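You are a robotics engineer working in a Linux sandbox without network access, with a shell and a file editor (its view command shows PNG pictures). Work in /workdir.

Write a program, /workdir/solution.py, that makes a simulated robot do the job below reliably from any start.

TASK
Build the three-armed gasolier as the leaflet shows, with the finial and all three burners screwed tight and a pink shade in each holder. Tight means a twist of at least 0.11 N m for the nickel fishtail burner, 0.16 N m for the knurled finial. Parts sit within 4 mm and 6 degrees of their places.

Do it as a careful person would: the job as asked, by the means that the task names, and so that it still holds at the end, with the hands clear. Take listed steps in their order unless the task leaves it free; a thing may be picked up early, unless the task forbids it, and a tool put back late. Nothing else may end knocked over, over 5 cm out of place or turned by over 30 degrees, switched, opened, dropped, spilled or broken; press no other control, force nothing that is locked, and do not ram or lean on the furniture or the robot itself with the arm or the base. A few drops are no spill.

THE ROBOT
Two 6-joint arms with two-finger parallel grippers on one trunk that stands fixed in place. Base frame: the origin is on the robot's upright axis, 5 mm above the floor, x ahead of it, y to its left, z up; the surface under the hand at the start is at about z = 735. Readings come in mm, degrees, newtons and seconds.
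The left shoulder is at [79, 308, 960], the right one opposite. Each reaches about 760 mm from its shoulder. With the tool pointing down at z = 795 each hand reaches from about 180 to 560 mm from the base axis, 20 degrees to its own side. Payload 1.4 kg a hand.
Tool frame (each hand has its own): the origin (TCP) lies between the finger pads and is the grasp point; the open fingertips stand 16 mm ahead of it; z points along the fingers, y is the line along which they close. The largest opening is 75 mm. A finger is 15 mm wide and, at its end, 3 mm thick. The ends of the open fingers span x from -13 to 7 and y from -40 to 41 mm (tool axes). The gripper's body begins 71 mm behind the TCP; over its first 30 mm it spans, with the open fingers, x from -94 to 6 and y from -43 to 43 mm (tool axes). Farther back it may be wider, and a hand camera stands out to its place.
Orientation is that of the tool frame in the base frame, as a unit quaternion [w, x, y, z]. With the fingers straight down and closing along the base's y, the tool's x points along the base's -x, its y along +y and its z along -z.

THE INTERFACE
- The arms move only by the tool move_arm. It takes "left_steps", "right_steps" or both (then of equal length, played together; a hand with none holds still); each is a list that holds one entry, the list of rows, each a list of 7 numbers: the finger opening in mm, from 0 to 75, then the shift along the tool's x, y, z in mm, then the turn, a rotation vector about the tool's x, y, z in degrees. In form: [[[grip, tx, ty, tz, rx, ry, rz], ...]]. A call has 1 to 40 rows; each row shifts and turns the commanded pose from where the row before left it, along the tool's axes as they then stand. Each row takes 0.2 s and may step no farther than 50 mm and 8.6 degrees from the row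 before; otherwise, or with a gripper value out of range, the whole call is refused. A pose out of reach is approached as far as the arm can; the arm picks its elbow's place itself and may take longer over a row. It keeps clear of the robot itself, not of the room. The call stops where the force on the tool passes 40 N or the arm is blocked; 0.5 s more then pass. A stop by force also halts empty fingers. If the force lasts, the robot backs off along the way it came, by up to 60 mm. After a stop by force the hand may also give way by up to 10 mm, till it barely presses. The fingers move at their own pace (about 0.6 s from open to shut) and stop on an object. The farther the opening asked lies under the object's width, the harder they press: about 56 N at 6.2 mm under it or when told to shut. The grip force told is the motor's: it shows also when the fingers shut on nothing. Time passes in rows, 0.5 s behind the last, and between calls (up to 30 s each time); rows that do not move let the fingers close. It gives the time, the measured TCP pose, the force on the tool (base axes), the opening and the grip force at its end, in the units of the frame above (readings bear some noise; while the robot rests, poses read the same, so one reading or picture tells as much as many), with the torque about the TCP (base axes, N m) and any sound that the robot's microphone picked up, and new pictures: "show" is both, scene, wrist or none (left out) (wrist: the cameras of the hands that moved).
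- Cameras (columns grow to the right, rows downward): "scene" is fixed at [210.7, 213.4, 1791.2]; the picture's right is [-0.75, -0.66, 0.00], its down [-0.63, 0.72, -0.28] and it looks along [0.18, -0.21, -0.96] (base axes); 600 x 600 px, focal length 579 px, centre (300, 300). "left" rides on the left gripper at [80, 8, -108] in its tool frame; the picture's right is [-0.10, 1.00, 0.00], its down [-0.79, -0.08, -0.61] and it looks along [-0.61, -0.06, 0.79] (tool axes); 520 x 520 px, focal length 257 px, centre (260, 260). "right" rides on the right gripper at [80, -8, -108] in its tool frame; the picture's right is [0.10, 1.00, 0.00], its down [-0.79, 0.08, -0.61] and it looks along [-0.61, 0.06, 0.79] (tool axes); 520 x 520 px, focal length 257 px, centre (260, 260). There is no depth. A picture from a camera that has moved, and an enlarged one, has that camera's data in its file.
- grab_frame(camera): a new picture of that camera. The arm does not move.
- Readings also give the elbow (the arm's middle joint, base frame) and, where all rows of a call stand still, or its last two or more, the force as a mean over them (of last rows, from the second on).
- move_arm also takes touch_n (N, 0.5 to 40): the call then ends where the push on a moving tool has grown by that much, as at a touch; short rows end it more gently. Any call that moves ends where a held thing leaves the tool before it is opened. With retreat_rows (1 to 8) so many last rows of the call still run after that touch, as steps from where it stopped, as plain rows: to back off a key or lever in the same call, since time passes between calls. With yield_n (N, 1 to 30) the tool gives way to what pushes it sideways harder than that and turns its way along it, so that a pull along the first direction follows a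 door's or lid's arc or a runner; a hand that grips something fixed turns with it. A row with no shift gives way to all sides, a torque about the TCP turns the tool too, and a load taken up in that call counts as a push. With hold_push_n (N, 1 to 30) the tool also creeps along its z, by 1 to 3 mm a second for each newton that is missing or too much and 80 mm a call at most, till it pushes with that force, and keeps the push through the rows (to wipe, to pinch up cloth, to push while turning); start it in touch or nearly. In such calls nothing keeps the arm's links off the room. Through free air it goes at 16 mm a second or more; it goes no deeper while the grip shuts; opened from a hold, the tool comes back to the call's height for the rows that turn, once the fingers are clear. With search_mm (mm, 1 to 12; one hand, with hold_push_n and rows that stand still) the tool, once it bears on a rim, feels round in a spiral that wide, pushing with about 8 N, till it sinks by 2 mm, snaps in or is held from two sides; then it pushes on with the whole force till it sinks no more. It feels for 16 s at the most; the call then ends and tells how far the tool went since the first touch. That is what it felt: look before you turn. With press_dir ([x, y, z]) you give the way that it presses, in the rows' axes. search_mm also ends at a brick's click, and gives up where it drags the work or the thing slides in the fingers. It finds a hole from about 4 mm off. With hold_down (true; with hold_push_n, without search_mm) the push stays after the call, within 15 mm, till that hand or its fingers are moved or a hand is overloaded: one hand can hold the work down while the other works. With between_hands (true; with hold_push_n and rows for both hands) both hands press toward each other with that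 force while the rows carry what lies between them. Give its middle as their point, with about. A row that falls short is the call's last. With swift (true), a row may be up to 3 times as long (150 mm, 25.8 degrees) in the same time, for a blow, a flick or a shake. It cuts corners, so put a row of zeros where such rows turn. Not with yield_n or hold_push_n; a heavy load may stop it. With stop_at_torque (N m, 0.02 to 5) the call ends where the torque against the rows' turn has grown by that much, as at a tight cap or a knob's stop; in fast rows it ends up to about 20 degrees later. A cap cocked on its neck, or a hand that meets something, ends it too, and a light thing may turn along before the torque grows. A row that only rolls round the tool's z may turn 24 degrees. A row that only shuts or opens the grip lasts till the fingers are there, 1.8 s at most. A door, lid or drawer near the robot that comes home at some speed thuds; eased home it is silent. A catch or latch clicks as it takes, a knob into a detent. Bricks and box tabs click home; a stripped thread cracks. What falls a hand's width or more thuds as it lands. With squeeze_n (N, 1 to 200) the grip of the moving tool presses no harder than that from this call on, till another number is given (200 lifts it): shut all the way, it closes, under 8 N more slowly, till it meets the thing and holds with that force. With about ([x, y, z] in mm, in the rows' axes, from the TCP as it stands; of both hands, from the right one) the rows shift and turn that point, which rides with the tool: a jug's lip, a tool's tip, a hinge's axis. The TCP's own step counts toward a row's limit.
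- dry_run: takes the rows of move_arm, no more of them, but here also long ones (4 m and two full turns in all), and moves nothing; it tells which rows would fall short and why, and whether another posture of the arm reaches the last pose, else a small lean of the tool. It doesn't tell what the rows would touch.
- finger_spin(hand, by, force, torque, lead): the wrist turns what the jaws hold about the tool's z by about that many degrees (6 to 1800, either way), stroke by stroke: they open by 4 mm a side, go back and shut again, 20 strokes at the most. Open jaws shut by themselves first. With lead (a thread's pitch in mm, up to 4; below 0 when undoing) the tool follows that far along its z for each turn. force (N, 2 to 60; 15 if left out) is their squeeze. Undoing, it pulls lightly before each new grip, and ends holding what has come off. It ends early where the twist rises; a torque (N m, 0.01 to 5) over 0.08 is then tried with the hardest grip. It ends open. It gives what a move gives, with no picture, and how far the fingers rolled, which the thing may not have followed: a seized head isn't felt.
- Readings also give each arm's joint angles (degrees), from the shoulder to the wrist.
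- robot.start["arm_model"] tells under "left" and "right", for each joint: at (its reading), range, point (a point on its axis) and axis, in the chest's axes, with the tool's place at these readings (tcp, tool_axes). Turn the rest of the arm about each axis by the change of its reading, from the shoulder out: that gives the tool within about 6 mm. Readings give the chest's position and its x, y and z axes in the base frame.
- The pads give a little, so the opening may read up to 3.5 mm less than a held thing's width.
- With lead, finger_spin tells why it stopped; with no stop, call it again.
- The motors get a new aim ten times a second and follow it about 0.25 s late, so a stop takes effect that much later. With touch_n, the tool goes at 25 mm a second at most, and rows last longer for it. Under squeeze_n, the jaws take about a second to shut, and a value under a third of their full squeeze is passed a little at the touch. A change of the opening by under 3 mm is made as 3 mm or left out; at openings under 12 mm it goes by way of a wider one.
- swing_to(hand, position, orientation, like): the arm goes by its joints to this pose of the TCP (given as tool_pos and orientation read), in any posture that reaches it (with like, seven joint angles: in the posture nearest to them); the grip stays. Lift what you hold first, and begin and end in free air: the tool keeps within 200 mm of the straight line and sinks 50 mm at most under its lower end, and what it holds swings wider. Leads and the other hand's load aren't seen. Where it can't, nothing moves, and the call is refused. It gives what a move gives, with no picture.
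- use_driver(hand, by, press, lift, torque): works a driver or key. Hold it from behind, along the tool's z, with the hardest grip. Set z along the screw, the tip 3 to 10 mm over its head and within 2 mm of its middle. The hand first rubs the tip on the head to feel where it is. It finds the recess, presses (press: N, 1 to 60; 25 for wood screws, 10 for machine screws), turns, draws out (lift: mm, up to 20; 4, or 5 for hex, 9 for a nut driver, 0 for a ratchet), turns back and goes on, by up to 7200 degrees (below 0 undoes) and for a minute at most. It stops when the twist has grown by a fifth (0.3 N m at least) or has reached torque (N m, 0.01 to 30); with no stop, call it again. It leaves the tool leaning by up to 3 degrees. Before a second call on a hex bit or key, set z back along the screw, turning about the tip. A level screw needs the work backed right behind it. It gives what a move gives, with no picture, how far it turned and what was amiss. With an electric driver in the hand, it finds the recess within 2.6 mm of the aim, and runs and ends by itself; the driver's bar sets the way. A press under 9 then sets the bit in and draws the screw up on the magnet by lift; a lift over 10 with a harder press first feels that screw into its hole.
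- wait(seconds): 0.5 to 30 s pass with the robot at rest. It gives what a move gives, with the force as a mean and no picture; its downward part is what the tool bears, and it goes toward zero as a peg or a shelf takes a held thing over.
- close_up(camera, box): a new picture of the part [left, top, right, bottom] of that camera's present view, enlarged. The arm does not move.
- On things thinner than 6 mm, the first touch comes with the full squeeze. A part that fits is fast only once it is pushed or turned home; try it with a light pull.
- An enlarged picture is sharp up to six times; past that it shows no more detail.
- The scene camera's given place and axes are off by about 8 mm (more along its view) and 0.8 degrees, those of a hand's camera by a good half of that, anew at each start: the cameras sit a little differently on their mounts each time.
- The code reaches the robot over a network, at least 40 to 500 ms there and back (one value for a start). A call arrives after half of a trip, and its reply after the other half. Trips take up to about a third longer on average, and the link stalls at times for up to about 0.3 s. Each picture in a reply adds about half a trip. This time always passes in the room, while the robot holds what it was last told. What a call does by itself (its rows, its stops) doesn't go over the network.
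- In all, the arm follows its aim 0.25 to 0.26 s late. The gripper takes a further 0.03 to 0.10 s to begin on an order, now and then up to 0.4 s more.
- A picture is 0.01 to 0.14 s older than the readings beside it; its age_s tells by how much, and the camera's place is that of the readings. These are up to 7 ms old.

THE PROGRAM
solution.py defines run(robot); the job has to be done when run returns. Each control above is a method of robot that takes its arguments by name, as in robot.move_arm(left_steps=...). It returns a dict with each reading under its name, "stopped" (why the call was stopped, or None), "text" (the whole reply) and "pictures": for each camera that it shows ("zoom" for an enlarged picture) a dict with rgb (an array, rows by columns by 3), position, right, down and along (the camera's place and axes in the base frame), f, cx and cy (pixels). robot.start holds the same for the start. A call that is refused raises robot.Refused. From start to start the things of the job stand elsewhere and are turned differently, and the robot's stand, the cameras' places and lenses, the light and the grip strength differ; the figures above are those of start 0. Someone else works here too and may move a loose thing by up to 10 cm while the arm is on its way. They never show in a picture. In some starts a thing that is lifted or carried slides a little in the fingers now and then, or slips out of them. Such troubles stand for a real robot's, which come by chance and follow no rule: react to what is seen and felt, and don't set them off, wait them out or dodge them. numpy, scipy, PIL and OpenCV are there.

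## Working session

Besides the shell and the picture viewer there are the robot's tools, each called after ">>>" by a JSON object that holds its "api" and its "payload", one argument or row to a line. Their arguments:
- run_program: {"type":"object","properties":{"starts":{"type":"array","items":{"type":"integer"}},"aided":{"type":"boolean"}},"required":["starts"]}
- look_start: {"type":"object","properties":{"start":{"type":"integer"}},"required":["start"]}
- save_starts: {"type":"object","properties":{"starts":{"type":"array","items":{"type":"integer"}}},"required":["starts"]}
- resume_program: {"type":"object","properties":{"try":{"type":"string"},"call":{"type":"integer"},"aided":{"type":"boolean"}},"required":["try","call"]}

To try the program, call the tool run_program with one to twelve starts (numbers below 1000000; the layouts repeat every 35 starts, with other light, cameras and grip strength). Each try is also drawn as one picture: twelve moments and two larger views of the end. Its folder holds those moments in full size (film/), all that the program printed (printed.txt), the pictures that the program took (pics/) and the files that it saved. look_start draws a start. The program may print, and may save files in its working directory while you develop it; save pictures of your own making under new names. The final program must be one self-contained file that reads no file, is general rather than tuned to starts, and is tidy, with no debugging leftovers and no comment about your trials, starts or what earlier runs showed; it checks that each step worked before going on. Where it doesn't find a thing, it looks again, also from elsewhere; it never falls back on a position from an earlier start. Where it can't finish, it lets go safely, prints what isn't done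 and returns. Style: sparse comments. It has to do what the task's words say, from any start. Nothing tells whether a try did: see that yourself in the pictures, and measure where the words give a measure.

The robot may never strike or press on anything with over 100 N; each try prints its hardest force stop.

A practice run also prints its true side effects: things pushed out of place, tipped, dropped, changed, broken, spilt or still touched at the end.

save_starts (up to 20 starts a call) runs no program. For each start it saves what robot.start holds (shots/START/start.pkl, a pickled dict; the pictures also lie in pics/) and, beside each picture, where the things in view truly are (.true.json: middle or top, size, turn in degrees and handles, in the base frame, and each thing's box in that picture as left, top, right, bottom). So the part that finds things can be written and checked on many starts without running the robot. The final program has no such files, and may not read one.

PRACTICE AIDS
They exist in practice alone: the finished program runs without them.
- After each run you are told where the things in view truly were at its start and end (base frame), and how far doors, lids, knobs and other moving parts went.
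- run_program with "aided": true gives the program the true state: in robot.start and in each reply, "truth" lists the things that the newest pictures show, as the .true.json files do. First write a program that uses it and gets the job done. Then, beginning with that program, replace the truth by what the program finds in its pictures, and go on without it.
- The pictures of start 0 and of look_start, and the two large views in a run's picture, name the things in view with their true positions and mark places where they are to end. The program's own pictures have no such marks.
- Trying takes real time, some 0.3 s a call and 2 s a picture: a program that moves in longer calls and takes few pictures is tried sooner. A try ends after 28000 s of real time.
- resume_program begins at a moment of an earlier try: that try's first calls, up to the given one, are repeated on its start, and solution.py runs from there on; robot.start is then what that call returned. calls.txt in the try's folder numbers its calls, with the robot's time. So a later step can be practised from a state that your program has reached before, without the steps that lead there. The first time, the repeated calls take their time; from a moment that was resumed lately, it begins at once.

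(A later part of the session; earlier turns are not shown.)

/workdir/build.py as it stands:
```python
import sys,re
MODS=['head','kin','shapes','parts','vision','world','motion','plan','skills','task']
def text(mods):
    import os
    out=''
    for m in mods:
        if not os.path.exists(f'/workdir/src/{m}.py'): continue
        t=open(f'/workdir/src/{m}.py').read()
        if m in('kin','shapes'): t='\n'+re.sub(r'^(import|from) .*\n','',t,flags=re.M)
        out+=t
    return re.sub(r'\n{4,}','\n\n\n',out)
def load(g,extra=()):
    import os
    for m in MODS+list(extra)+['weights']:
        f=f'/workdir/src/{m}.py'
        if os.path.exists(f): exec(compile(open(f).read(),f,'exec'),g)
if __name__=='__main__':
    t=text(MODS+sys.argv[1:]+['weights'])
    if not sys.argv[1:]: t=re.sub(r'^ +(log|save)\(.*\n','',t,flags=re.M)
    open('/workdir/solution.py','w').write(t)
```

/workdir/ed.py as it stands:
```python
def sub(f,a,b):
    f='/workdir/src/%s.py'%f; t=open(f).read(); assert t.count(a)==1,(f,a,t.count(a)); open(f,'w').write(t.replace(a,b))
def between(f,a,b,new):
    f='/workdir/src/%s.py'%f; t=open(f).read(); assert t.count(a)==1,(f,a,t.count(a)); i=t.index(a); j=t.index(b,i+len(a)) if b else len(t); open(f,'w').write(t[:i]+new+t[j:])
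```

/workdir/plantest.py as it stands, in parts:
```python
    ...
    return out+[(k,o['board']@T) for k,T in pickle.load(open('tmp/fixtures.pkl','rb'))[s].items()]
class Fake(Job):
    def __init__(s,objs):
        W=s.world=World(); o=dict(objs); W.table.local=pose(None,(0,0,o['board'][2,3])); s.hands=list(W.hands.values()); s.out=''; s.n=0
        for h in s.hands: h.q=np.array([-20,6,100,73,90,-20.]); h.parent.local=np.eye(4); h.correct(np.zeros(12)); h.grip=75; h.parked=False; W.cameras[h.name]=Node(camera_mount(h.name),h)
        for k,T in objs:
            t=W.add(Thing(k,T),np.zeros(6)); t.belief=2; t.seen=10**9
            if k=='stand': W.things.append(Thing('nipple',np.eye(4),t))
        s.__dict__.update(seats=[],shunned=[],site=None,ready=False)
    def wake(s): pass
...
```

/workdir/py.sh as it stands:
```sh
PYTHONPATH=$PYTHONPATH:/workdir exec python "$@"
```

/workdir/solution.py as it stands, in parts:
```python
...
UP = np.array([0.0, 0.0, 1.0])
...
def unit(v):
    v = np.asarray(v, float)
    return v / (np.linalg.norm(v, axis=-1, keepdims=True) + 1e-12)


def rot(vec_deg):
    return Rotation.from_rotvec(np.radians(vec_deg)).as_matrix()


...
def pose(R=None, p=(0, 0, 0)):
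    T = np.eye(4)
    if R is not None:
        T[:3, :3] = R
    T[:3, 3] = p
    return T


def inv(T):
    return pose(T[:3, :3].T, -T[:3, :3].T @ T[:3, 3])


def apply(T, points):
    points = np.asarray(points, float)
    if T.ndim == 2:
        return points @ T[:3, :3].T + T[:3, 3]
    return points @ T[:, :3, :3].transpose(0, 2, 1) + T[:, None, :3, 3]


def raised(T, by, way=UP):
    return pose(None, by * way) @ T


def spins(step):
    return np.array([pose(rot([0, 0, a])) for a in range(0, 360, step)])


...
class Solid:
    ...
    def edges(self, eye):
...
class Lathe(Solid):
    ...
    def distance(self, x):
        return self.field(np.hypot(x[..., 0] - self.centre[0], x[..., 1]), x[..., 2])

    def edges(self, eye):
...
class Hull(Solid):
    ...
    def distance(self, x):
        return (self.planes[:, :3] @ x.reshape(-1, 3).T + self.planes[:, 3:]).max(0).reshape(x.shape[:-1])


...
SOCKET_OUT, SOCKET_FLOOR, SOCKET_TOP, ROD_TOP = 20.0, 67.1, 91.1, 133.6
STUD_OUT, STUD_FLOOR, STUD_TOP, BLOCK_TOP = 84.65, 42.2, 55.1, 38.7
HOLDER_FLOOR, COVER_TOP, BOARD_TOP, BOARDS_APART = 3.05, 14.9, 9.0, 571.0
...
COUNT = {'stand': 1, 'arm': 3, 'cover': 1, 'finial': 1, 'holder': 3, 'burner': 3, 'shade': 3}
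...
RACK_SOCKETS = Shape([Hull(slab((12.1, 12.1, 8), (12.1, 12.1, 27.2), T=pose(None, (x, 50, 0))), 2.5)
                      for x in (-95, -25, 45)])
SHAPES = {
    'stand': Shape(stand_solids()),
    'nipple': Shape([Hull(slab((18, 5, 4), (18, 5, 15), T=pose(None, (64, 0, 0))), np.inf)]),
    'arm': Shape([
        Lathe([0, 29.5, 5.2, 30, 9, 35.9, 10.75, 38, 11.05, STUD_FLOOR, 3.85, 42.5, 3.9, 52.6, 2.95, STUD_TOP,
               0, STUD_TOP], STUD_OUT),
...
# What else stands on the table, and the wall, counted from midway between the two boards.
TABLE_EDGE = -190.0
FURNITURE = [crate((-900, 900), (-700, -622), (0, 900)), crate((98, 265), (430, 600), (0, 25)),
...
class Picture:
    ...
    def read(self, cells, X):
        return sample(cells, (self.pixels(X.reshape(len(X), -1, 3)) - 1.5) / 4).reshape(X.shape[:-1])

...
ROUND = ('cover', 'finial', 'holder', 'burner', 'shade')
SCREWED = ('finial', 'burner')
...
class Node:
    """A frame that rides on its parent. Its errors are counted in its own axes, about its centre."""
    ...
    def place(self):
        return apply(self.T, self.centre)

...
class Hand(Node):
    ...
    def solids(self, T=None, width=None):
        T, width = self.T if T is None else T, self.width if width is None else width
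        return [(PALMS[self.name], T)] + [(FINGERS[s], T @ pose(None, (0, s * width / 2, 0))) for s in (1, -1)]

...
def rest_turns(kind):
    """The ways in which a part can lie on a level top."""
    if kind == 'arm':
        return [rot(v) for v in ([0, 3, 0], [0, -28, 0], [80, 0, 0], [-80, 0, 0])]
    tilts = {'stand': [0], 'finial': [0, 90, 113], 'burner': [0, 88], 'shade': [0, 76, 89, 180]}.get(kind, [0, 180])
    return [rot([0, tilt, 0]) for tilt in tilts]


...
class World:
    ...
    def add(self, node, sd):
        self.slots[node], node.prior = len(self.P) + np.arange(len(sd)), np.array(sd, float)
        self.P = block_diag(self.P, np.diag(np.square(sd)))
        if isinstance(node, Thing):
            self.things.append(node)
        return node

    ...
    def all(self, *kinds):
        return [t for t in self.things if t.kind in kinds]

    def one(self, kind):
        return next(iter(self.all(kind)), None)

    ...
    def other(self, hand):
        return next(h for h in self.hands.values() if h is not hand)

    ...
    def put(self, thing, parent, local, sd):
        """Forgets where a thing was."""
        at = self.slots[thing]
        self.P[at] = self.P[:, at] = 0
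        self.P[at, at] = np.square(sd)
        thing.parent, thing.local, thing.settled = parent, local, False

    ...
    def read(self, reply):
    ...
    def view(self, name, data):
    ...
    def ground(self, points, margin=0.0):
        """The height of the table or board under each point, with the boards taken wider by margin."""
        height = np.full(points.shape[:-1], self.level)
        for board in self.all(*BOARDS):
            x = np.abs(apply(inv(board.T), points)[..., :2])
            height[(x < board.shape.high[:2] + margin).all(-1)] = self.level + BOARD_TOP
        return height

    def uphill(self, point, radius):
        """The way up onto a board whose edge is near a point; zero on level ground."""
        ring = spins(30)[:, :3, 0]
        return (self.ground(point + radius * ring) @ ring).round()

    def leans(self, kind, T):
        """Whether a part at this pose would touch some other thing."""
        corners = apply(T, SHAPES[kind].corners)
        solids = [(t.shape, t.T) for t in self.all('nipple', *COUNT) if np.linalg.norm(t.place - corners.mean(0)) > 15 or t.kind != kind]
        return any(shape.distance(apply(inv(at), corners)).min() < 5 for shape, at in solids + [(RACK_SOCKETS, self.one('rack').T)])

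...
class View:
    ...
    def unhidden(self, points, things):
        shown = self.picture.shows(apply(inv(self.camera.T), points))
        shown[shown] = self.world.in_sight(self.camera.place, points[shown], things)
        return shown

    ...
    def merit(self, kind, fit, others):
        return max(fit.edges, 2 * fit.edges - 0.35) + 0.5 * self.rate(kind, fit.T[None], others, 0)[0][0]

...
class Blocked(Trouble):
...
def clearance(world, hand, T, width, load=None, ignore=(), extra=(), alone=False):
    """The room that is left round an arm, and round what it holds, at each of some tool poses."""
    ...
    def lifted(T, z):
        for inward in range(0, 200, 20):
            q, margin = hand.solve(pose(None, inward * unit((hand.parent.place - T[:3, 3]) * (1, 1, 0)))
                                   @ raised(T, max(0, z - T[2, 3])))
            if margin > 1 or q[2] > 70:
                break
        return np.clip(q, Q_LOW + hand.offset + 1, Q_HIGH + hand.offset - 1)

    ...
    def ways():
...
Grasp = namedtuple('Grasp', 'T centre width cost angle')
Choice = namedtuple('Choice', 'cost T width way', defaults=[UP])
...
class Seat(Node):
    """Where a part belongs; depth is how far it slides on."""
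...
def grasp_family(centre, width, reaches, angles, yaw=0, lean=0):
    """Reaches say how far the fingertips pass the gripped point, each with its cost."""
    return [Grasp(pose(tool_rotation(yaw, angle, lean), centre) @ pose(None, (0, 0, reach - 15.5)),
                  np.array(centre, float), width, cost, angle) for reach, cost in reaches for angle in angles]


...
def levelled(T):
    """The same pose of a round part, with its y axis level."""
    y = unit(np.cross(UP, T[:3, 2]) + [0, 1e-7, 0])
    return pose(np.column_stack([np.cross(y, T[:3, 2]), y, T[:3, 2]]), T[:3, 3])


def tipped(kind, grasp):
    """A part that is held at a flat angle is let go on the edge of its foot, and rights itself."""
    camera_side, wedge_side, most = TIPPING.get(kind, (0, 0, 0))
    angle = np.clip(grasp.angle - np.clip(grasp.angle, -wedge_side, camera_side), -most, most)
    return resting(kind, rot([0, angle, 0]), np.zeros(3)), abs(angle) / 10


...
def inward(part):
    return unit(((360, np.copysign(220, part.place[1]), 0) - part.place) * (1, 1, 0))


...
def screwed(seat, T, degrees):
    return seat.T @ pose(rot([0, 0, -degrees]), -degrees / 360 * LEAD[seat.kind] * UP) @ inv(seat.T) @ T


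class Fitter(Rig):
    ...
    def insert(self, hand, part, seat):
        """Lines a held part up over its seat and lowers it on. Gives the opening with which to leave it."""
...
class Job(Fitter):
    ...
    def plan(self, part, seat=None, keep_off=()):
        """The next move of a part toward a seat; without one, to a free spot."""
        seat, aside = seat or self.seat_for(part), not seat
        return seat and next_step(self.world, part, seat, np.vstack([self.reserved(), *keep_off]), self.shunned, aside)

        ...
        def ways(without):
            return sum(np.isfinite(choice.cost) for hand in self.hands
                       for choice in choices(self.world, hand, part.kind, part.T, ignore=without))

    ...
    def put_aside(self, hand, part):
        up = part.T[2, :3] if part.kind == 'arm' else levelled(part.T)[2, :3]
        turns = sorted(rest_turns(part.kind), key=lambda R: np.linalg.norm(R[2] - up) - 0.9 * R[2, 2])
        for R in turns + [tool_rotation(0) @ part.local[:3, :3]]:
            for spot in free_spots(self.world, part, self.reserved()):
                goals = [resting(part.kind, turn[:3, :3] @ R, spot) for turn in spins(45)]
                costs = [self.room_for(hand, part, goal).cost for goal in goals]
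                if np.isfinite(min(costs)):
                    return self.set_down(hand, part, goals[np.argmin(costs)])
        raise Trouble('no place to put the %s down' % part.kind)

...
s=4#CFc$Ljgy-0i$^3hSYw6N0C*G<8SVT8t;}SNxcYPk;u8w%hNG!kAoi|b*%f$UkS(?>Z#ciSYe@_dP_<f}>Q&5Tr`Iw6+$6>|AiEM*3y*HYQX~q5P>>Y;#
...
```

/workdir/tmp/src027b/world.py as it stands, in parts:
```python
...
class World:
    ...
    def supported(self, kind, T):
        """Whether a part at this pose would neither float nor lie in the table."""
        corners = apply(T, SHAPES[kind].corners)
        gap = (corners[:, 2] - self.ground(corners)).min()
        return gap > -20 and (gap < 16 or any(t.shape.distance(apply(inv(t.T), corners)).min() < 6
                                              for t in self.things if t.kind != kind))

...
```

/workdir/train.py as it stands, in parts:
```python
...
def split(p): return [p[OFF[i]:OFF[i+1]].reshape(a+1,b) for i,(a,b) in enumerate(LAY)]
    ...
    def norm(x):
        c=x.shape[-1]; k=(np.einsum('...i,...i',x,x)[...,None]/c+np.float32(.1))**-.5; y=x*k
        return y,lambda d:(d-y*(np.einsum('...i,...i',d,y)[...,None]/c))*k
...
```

```bash
cd /workdir; awk '/screw_tight left finial|screw_tight right finial/{f=1} /SEATED/{if(f)exit} f&&/twist|stroke/' runs/029_start263/log.txt | cut -c1-130; awk '/screw_tight left finial|screw_tight right finial/{f=1} /SEATED/{if(f)exit} f&&/twist|stroke/' runs/029_start273/log.txt | cut -c1-130
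```

```text
 401   745        stroke [0.4 0.2 1.1] True <385 190 875 y84 t0>
 405   752      twist 0.11 [0.3 0.  0.5] <385 190 875 y69 t0>
 407   755      twist 0.21 [1.1 0.  0.1] <385 190 875 y60 t0>
 409   758      twist 0.26 [0.7 0.  0.3] <385 190 875 y52 t0>
 411   761      twist 0.14 [0.7 0.  0.1] <385 190 875 y49 t0>
 413   764      twist 0.11 [0.7 0.  0.1] <385 190 875 y48 t0>
 415   767      twist 0.2 [0.7 0.  0.3] <385 190 875 y44 t0>
 417   770      twist 0.16 [0.8 0.  0.4] <385 190 874 y43 t0>
 419   773      twist 0.26 [0.8 0.  0.4] <385 190 874 y40 t0>
 421   776      twist 0.23 [0.6 0.  0.3] <385 190 874 y35 t0>
 423   779      twist 0.14 [0.7 0.  0.3] <385 190 874 y34 t0>
 425   782      twist 0.24 [0.6 0.  0.6] <385 191 874 y32 t0>
 396   740        stroke [0.2 0.3 0.5] True <429 198 871 y-159 t0>
 400   747      twist 0.18 [0.9 0.  0.3] <429 198 871 y-170 t0>
 402   750      twist 0.22 [1.  0.  0.3] <429 198 871 y-179 t0>
 404   753      twist 0.22 [0.9 0.  0.6] <429 198 871 y174 t0>
 406   756      twist 0.15 [1.1 0.  0.5] <429 198 871 y170 t0>
 408   759      twist 0.2 [0.8 0.  0.4] <429 198 871 y168 t0>
 410   762      twist 0.27 [0.6 0.  0.2] <429 198 871 y162 t0>
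 412   765      twist 0.24 [0.8 0.  0.3] <429 198 871 y156 t0>
```

```bash
cd /workdir; for m in kin shapes parts vision world motion plan skills task; do awk -v m=$m 'length>120 && !/^ +(log|save)\(/ {print m":"NR":"$0}' src/$m.py; done; cat src/shapes.py | head -30
```

```text
world:16:EVERY_WAY = [rot([0, 0, 137.5 * i]) @ rot([0, np.degrees(np.arccos(z)), 0]) for i, z in enumerate(np.linspace(1, -1, 90))]
world:209:        y = unit(np.median([a[:3, 1], b[:3, 1], unit(b[:3, 3] - a[:3, 3]), self.one('leaflet').T[:3, 1]], 0) * (1, 1, 0))
world:305:            self.cameras[name] = self.add(Node(T, hand), (3, 3, 4.5, 0.3, 0.3, 0.3) if hand else (6, 6, 10, 0.6, 0.6, 0.6))
world:341:        solids = [(t.shape, t.T) for t in self.all('nipple', *COUNT) if np.linalg.norm(t.place - corners.mean(0)) > 15 or t.kind != kind]
world:342:        return any(shape.distance(apply(inv(at), corners)).min() < 5 for shape, at in solids + [(RACK_SOCKETS, self.one('rack').T)])
world:347:        gap, step = (corners[:, 2] - self.ground(corners)).min(), self.ground(corners, 4).max() - self.ground(corners, -4).min()
world:380:        return (x > TABLE_EDGE - 35) & (x < 400) & (y > -615) & (y < np.where(x < 95, 580, 430)) & (points[..., 0] < 900)
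world:482:                sure *= edges[:, 9] * (edges[:, 2] < (10 if thing.kind == 'rack' else np.inf)) / (4 + (20 * misses / reach) ** 2)
world:548:        """The best fit, with its merit, for a part that lies on the table along a ray, or is turned anyhow at a place."""
world:559:                if any(np.abs((T - other)[:3, :3] * [kind == 'arm', 0, 1]).max() < 0.6 - 0.28 * go_on for other in tried):
world:562:            flat = lying and kind in ROUND and not world.uphill(T[:3, 3], SHAPES[kind].radius).any() and not world.leans(kind, T)
world:564:            C = block_diag(6 * np.eye(3) + 30 * np.outer(way, way) / way[2] ** (2 * lying), np.diag([tilt, tilt, 7]) ** 2)
world:574:        world.put(thing, parent, inv(parent.T) @ T if parent else T, [7 if parent else 30] * 3 + [10, 10, 10 * thing.keyed])
world:646:            if rival.edges > np.clip(thing.match - 0.08, 0.25, 0.42) and merit > (alike and self.merit(kind, fit, others) + 0.07):
motion:93:            a, b = (lifted(pose(None, rng.normal(size=3) * (n % 2) * 40) @ T, T[2, 3] + rng.uniform(0, 60 + n)) for T in ends)
motion:146:        weights = np.interp(range(len(joints)), (-1, min(4, len(joints) - 1)), (hand.weight, hand.weight if weight is None else weight))
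motion:271:        left = view.unhidden(points, world.all('leaflet', 'stand', 'shade')) & (unit(points - view.camera.place)[:, 2] < (-0.2 if camera == 'scene' else -0.45))
motion:284:        grid = np.stack(np.meshgrid(np.arange(TABLE_EDGE + 15, 330, 40), np.arange(-560, 560, 40), 20), -1).reshape(-1, 3)
motion:319:                views = [world.view(name, self.robot.grab_frame(camera=name)['pictures'][name]) for name in world.cameras]
plan:9:TIPPING = {'finial': (45, 28, 27), 'burner': (52, 36, 12), 'shade': (60, 45, 8), 'holder': (46, 42, 72), 'cover': (45, 40, 72)}
plan:38:        families += [((22, 0, 31.5), 8.7, [(6 - abs(lean) / 20, 3 + abs(lean) / 60)], steep[::1 + bool(lean)], yaw, lean)
plan:49:                   for grasp in grasp_family((0, 0, length / 2), length, [(4, 3 + 3 * (kind == 'finial'))], [0], yaw, lean)]
plan:108:    return [Choice(c.min() + extra, t[c.argmin()], w[c.argmin()]) for c, t, w, (_, extra) in zip(costs, T, widths, lean)]
plan:141:        return G, centres, widths, costs / 2 + (3, 2, 0, 2) @ x[1:5] ** 2, part.T @ T, unit(np.insert(2.5 * x[6:].T, 2, 1, 1))
plan:153:            gap[:, 0] = np.minimum(gap[:, 0], clearance(world, hand, raised(T, mm, inward(part)), 0, ignore=[part], alone=True) - 4)
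plan:154:        return costs + 8 / (np.maximum(gap.min(1), 0) + 1) - ways[:, 2] + (20 - 5 * np.minimum(gap, 0).sum(1)) * (gap.min(1) < 0)
plan:164:    return hand, Grasp(G, centre, width, own, np.degrees(np.arctan2(G[0, 2], -G[2, 2]))), Choice(own, T, width and width + 10, way)
plan:229:    lying = min(rest_turns(kind), key=lambda R: np.linalg.norm(R[2] - (part.T if kind == 'arm' else levelled(part.T))[2, :3]))
plan:275:    on_rod = [Seat(kind, stand, pose(None, z * UP), ROD_TOP - z) for kind, z in (('cover', hub), ('finial', hub + COVER_TOP))]
plan:278:        for kind, z, depth in (('holder', STUD_FLOOR, STUD_TOP - STUD_FLOOR), ('burner', cup, STUD_TOP - cup), ('shade', cup, 12))
skills:7:PECKS = [(r * np.cos(2.2 * i), r * np.sin(2.2 * i)) for i, r in enumerate((0, 0, 0, 1.3, 1.3, 1.3, 0, 2, 2.3, 2.6, 3, 3))]
skills:47:        if clearance(world, hand, np.array([raised(part.T @ local, z, way) for z in (0, 15)]), width, alone=True).min() < -1.5:
skills:89:        lane = clearance(world, hand, np.array([raised(hand.T, mm, way) for mm in range(10, 65, 5)]), 0, ignore=[part], alone=True)
skills:192:        T = np.array([screwed(seat, start, a) for a in np.linspace(0, degrees, int(abs(degrees) / (8 - 2 * shake)) + 2)])
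skills:229:            if heights[-1] < 0.2 or stroke > strokes_to_the_turn and heights[-1 - strokes_to_the_turn] < heights[-1] + 0.5:
task:58:            step = gains[other] > 0 and self.plan(other, None, [part.place + 120 * spins(15)[:, :3, 0], [part.place, other.place]])
task:75:        """Moves a part toward a seat, or aside, or else makes room round it. Tells whether any of these could be done."""
task:145:        if not (there and turned < 10 and part.kind in SCREWED) and not any(s.part for s in self.seats if s.parent is part):
task:255:        print('Giving up: %s. Not done: %s.' % (trouble, ', '.join(s.kind for s in job.seats if not s.done) or 'everything'))
import cv2
from functools import lru_cache
from scipy.spatial import ConvexHull


def along(a, b, spacing):
    a, b = np.asarray(a, float), np.asarray(b, float)
    n = int(round(np.linalg.norm(b - a) / spacing))
    return a + (b - a) * (np.arange(n)[:, None] + 0.5) / max(n, 1)


class FlatField:
    """Signed distance to a polygon, or distance to a line, as a table."""
    CELL = 0.125

    def __init__(self, points, filled):
        self.low = points.min(0) - 12
        self.size = ((points.max(0) + 12 - self.low) / self.CELL).astype(int)
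        image = np.ones(self.size[::-1], np.uint8)
        line = [np.round((points - self.low) / self.CELL * 16).astype(np.int32)]
        if filled:
            cv2.fillPoly(image, line, 0, shift=4)
        else:
            cv2.polylines(image, line, False, 0, shift=4)
        self.table = (cv2.distanceTransform(image, cv2.DIST_L2, 0)
                      - cv2.distanceTransform(1 - image, cv2.DIST_L2, 0) + 1.0 - image) * self.CELL

    def __call__(self, a, b):
        a, b = (a - self.low[0]) / self.CELL, (b - self.low[1]) / self.CELL
        i, j = np.clip(a, 0, self.size[0] - 1), np.clip(b, 0, self.size[1] - 1)
```

```bash
cd /workdir && cp -r src tmp/src_prewrap && cat > tmp/b.py <<'EOF'
E={
'world':{
16:'''EVERY_WAY = [rot([0, 0, 137.5 * i]) @ rot([0, np.degrees(np.arccos(z)), 0])
             for i, z in enumerate(np.linspace(1, -1, 90))]''',
209:'''        ways = [a[:3, 1], b[:3, 1], unit(b[:3, 3] - a[:3, 3]), self.one('leaflet').T[:3, 1]]
        y = unit(np.median(ways, 0) * (1, 1, 0))''',
305:'''            sd = (3, 3, 4.5, 0.3, 0.3, 0.3) if hand else (6, 6, 10, 0.6, 0.6, 0.6)
            self.cameras[name] = self.add(Node(T, hand), sd)''',
341:'''        solids = [(t.shape, t.T) for t in self.all('nipple', *COUNT)
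                  if np.linalg.norm(t.place - corners.mean(0)) > 15 or t.kind != kind]
        solids.append((RACK_SOCKETS, self.one('rack').T))''',
342:'''        return any(shape.distance(apply(inv(at), corners)).min() < 5 for shape, at in solids)''',
347:'''        gap = (corners[:, 2] - self.ground(corners)).min()
        step = self.ground(corners, 4).max() - self.ground(corners, -4).min()''',
380:'''        between = (y > -615) & (y < np.where(x < 95, 580, 430))
        return between & (x > TABLE_EDGE - 35) & (x < 400) & (points[..., 0] < 900)''',
482:'''                low = edges[:, 2] < (10 if thing.kind == 'rack' else np.inf)
                sure *= edges[:, 9] * low / (4 + (20 * misses / reach) ** 2)''',
548:'''        """The best fit and its merit, for a part that lies on the table along a ray, or turned anyhow at a place."""''',
559:'''                differences = [np.abs((T - other)[:3, :3] * [kind == 'arm', 0, 1]).max() for other in tried]
                if min(differences, default=1) < 0.6 - 0.28 * go_on:''',
562:'''            flat = (lying and kind in ROUND and not world.uphill(T[:3, 3], SHAPES[kind].radius).any()
                    and not world.leans(kind, T))''',
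564:'''            C = block_diag(6 * np.eye(3) + 30 * np.outer(way, way) / way[2] ** (2 * lying),
                           np.diag([tilt, tilt, 7]) ** 2)''',
574:'''        sd = [7 if parent else 30] * 3 + [10, 10, 10 * thing.keyed]
        world.put(thing, parent, inv(parent.T) @ T if parent else T, sd)''',
646:'''            if (rival.edges > np.clip(thing.match - 0.08, 0.25, 0.42)
                    and merit > (self.merit(kind, fit, others) + 0.07 if alike else 0)):'''},
'motion':{
93:'''            a, b = (lifted(pose(None, rng.normal(size=3) * (n % 2) * 40) @ T, T[2, 3] + rng.uniform(0, 60 + n))
                    for T in ends)''',
146:'''        weight = hand.weight if weight is None else weight
        weights = np.interp(range(len(joints)), (-1, min(4, len(joints) - 1)), (hand.weight, weight))''',
271:'''        steep = unit(points - view.camera.place)[:, 2] < (-0.2 if camera == 'scene' else -0.45)
        left = steep & view.unhidden(points, world.all('leaflet', 'stand', 'shade'))''',
284:'''        grid = np.stack(np.meshgrid(range(int(TABLE_EDGE) + 15, 330, 40), range(-560, 560, 40), 20), -1).reshape(-1, 3)''',
319:'''                views = [world.view(name, self.robot.grab_frame(camera=name)['pictures'][name])
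                         for name in world.cameras]'''},
'plan':{
9:'''TIPPING = {'finial': (45, 28, 27), 'burner': (52, 36, 12), 'shade': (60, 45, 8),
           'holder': (46, 42, 72), 'cover': (45, 40, 72)}''',
38:'''        families += [((22, 0, 31.5), 8.7, [(6 - abs(lean) / 20, 3 + abs(lean) / 60)], steep[::1 + bool(lean)],
                      yaw, lean) for yaw in (0, 180) for lean in range(-75, 76, 15)]''',39:None,
48:'''    reach = [(4, 3 + 3 * (kind == 'finial'))]
    by_its_ends = [grasp for yaw in (90, 270) for lean in (90, -90) if kind in SCREWED''',
49:'''                   for grasp in grasp_family((0, 0, length / 2), length, reach, [0], yaw, lean)]''',
108:'''    return [Choice(c.min() + extra, t[c.argmin()], w[c.argmin()])
            for c, t, w, (_, extra) in zip(costs, T, widths, lean)]''',
141:'''        ways = unit(np.insert(2.5 * x[6:].T, 2, 1, 1))
        return G, centres, widths, costs / 2 + (3, 2, 0, 2) @ x[1:5] ** 2, part.T @ T, ways''',
153:'''            lane = clearance(world, hand, raised(T, mm, inward(part)), 0, ignore=[part], alone=True)
            gap[:, 0] = np.minimum(gap[:, 0], lane - 4)''',
154:'''        clash = (20 - 5 * np.minimum(gap, 0).sum(1)) * (gap.min(1) < 0)
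        return costs + 8 / (np.maximum(gap.min(1), 0) + 1) - ways[:, 2] + clash''',
164:'''    angle = np.degrees(np.arctan2(G[0, 2], -G[2, 2]))
    return hand, Grasp(G, centre, width, own, angle), Choice(own, T, width and width + 10, way)''',
229:'''    lying = min(rest_turns(kind), key=lambda R: np.linalg.norm(R[2] - upward(part)))''',
275:'''    on_rod = [Seat(kind, stand, pose(None, z * UP), ROD_TOP - z)
              for kind, z in (('cover', hub), ('finial', hub + COVER_TOP))]''',
276:'''    on_studs = [('holder', STUD_FLOOR, STUD_TOP - STUD_FLOOR), ('burner', cup, STUD_TOP - cup), ('shade', cup, 12)]
    return arms + on_rod + [Seat(kind, arm, pose(None, (STUD_OUT, 0, z)), depth)
                            for kind, z, depth in on_studs for arm in arms]''',277:None,278:None},
'skills':{
7:'''PECKS = [(r * np.cos(2.2 * i), r * np.sin(2.2 * i))
         for i, r in enumerate((0, 0, 0, 1.3, 1.3, 1.3, 0, 2, 2.3, 2.6, 3, 3))]''',
47:'''        way_in = np.array([raised(part.T @ local, z, way) for z in (0, 15)])
        if clearance(world, hand, way_in, width, alone=True).min() < -1.5:''',
89:'''        lane = np.array([raised(hand.T, mm, way) for mm in range(10, 65, 5)])''',
90:'''        far = 5 + 5 * np.cumprod(clearance(world, hand, lane, 0, ignore=[part], alone=True) > 2).sum()''',
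192:'''        rows = int(abs(degrees) / (8 - 2 * shake)) + 2
        T = np.array([screwed(seat, start, a) for a in np.linspace(0, degrees, rows)])''',
228:'''            back = int(540 / degrees) + 1
            stalled = stroke > back and heights[-1 - back] < heights[-1] + 0.5''',
229:'''            if heights[-1] < 0.2 or stalled:'''},
'task':{
58:'''            keep_off = [part.place + 120 * spins(15)[:, :3, 0], [part.place, other.place]]
            step = gains[other] > 0 and self.plan(other, None, keep_off)''',
75:'''        """Moves a part toward a seat, or aside, or else makes room round it. Tells whether anything was done."""''',
145:'''        carries = any(s.part for s in self.seats if s.parent is part)
        if not (carries or there and turned < 10 and part.kind in SCREWED):''',
255:'''        undone = ', '.join(seat.kind for seat in job.seats if not seat.done)
        print('Giving up: %s. Not done: %s.' % (trouble, undone or 'everything'))'''}}
for m,d in E.items():
    L=open(f'/workdir/src/{m}.py').read().split('\n')
    for n,t in d.items(): L[n-1]=t
    open(f'/workdir/src/{m}.py','w').write('\n'.join(l for l in L if l is not None))
from ed import *
sub('plan','''def tipped(kind, grasp):''','''def upward(part):
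    return (part.T if part.kind == 'arm' else levelled(part.T))[2, :3]


def tipped(kind, grasp):''')
sub('task','''        up = part.T[2, :3] if part.kind == 'arm' else levelled(part.T)[2, :3]
''','')
sub('task','np.linalg.norm(R[2] - up)','np.linalg.norm(R[2] - upward(part))')
sub('parts','TABLE_EDGE = -190.0','TABLE_EDGE = -190')
sub('motion','range(int(TABLE_EDGE) + 15','range(TABLE_EDGE + 15')
EOF
sh py.sh tmp/b.py; diff -r tmp/src_prewrap src | grep '^<' | awk 'length<=122' | cut -c1-140; python build.py; awk 'length>120' solution.py | grep -c " "; sh py.sh -c "
import ast,builtins,re
t=open('solution.py').read(); tr=ast.parse(t)
names=[n.name for n in ast.walk(tr) if isinstance(n,(ast.FunctionDef,ast.ClassDef))]+[x.id for n in tr.body if isinstance(n,ast.Assign) for x in ast.walk(n.targets[0]) if isinstance(x,ast.Name)]+[a.asname or a.name for n in tr.body if isinstance(n,(ast.Import,ast.ImportFrom)) for a in n.names]
print([n for n in names if len(re.findall(r'\b'+n+r'\b',t))<2])
for f in ast.walk(tr):
    if isinstance(f,ast.FunctionDef):
        st={x.id for x in ast.walk(f) if isinstance(x,ast.Name) and isinstance(x.ctx,ast.Store)}|{a.arg for a in f.args.args}; ld={x.id for x in ast.walk(f) if isinstance(x,ast.Name) and isinstance(x.ctx,ast.Load)}
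        if st-ld-{'_','self'}: print(f.name,st-ld-{'_','self'})
"
```

```text
< TABLE_EDGE = -190.0
<                      for yaw in (0, 180) for lean in range(-75, 76, 15)]
<     return arms + on_rod + [
<         Seat(kind, arm, pose(None, (STUD_OUT, 0, z)), depth)
<         far = 5 + 5 * np.cumprod(lane > 2).sum()
<             strokes_to_the_turn = int(540 / degrees) + 1
<         up = part.T[2, :3] if part.kind == 'arm' else levelled(part.T)[2, :3]
<         turns = sorted(rest_turns(part.kind), key=lambda R: np.linalg.norm(R[2] - up) - 0.9 * R[2, 2])
0Traceback (most recent call last):
  File "<string>", line 3, in <module>
    t=open('solution.py').read(); tr=ast.parse(t)
                                     ~~~~~~~~~^^^
    return compile(source, filename, mode, flags,
                   _feature_version=feature_version, optimize=optimize)
  File "<unknown>", line 1988
    for arm in arms]
IndentationError: unexpected indent
```

```bash
cd /workdir && (timeout 560 python plantest.py $(seq 0 2 34) > tmp/p0.txt 2>&1 & timeout 560 python plantest.py $(seq 1 2 33) > tmp/p1.txt 2>&1; wait); cat tmp/p0.txt tmp/p1.txt | grep -vE "ok n[0-9]+ t[0-9]+ $" | cut -c1-200; cat tmp/p0.txt tmp/p1.txt | wc -l
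```

```text
Traceback (most recent call last):
  File "/workdir/plantest.py", line 2, in <module>
    from dbg import *
  File "/workdir/dbg.py", line 3, in <module>
    import build; build.load(globals()); np.set_printoptions(precision=2,suppress=True,linewidth=200); cv2.setNumThreads(0)
                  ~~~~~~~~~~^^^^^^^^^^^
  File "/workdir/build.py", line 16, in load
    if os.path.exists(f): exec(compile(open(f).read(),f,'exec'),g)
                               ~~~~~~~^^^^^^^^^^^^^^^^^^^^^^^^^
  File "/workdir/src/plan.py", line 291
    for arm in arms]
IndentationError: unexpected indent
Traceback (most recent call last):
  File "/workdir/plantest.py", line 2, in <module>
    from dbg import *
  File "/workdir/dbg.py", line 3, in <module>
    import build; build.load(globals()); np.set_printoptions(precision=2,suppress=True,linewidth=200); cv2.setNumThreads(0)
                  ~~~~~~~~~~^^^^^^^^^^^
  File "/workdir/build.py", line 16, in load
    if os.path.exists(f): exec(compile(open(f).read(),f,'exec'),g)
                               ~~~~~~~^^^^^^^^^^^^^^^^^^^^^^^^^
  File "/workdir/src/plan.py", line 291
    for arm in arms]
IndentationError: unexpected indent
24
```

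```bash
cd /workdir && sed -i '291d' src/plan.py && tail -8 src/plan.py && python build.py && cat > lint.py <<'EOF'
import ast,builtins,re
t=open('/workdir/solution.py').read(); tr=ast.parse(t)
names=[n.name for n in ast.walk(tr) if isinstance(n,(ast.FunctionDef,ast.ClassDef))]+[x.id for n in tr.body if isinstance(n,ast.Assign) for x in ast.walk(n.targets[0]) if isinstance(x,ast.Name)]+[a.asname or a.name for n in tr.body if isinstance(n,(ast.Import,ast.ImportFrom)) for a in n.names]
print('unused',[n for n in names if len(re.findall(r'\b'+n+r'\b',t))<2])
for f in ast.walk(tr):
    if isinstance(f,ast.FunctionDef):
        st={x.id for x in ast.walk(f) if isinstance(x,ast.Name) and isinstance(x.ctx,ast.Store)}|{a.arg for a in f.args.args}; ld={x.id for x in ast.walk(f) if isinstance(x,ast.Name) and isinstance(x.ctx,ast.Load)}
        if st-ld-{'_','self'}: print(f.name,st-ld-{'_','self'})
for top in tr.body:
    for f in (top.body if isinstance(top,ast.ClassDef) else [top]):
        st={x.id for x in ast.walk(f) if isinstance(x,ast.Name) and isinstance(x.ctx,ast.Store)}|{a.arg for a in ast.walk(f) if isinstance(a,ast.arg)}
        u={x.id for x in ast.walk(f) if isinstance(x,ast.Name)}-st-set(names)-set(dir(builtins))
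        if u: print('undefined',getattr(f,'name',''),u)
EOF
python lint.py; (timeout 560 python plantest.py $(seq 0 2 34) > tmp/p0.txt 2>&1 & timeout 560 python plantest.py $(seq 1 2 33) > tmp/p1.txt 2>&1; wait); cat tmp/p0.txt tmp/p1.txt | grep -vE "ok n[0-9]+ t[0-9]+ $" | cut -c1-200; cat tmp/p0.txt tmp/p1.txt | wc -l
```

```text
    """All seats, in the leaflet's order."""
    arms = [Seat('arm', stand, S, SOCKET_TOP - SOCKET_FLOOR) for S in SOCKETS]
    hub, cup = SOCKET_FLOOR + BLOCK_TOP, STUD_FLOOR + HOLDER_FLOOR
    on_rod = [Seat(kind, stand, pose(None, z * UP), ROD_TOP - z)
              for kind, z in (('cover', hub), ('finial', hub + COVER_TOP))]
    on_studs = [('holder', STUD_FLOOR, STUD_TOP - STUD_FLOOR), ('burner', cup, STUD_TOP - cup), ('shade', cup, 12)]
    return arms + on_rod + [Seat(kind, arm, pose(None, (STUD_OUT, 0, z)), depth)
                            for kind, z, depth in on_studs for arm in arms]
unused ['__call__']
undefined call {'refusal'}
undefined build {'trouble'}
undefined run {'trouble'}
Traceback (most recent call last):
  File "/workdir/src/task.py", line 241, in build
    self.work_on(seat)
    ~~~~~~~~~~~~^^^^^^
  File "/workdir/src/task.py", line 181, in work_on
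    if not any(self.advance(part, seat) for part in parts):
           ~~~^^^^^^^^^^^^^^^^^^^^^^^^^^^^^^^^^^^^^^^^^^^^
  File "/workdir/src/task.py", line 181, in <genexpr>
    if not any(self.advance(part, seat) for part in parts):
               ~~~~~~~~~~~~^^^^^^^^^^^^
  File "/workdir/src/task.py", line 86, in advance
    self.move(part, step, seat)
    ~~~~~~~~~^^^^^^^^^^^^^^^^^^
  File "/workdir/plantest.py", line 53, in move
    super().move(p,step,seat)
    ~~~~~~~~~~~~^^^^^^^^^^^^^
  File "/workdir/src/task.py", line 107, in move
    return self.set_down(hand, part, step.goal)
           ~~~~~~~~~~~~~^^^^^^^^^^^^^^^^^^^^^^^
  File "/workdir/src/skills.py", line 125, in set_down
    choice = self.carry(hand, part, goal)
  File "/workdir/src/skills.py", line 112, in carry
    raise Trouble('no room to leave the %s' % part.kind)
dbg.Trouble: no room to leave the arm

During handling of the above exception, another exception occurred:

Traceback (most recent call last):
  File "/workdir/plantest.py", line 70, in <module>
    try: g.build(); res='ok'
         ~~~~~~~^^
  File "/workdir/src/task.py", line 245, in build
    except (Trouble, self.robot.Refused, np.linalg.LinAlgError) as trouble:
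                     ^^^^^^^^^^
AttributeError: 'Fake' object has no attribute 'robot'
68
```

```bash
cd /workdir && sed -i 's/^class Fake(Job):/class Fake(Job):\n    class robot: Refused=Trouble/' plantest.py && python plantest.py 31 33 && grep -c " ok " tmp/p0.txt tmp/p1.txt && python build.py dev full && rm -rf tmp/src030 && cp -r src tmp/src030
```

```text
31 ok n19 t18  1x no room to leave the arm.
33 ok n15 t8 
tmp/p0.txt:18
tmp/p1.txt:15
```

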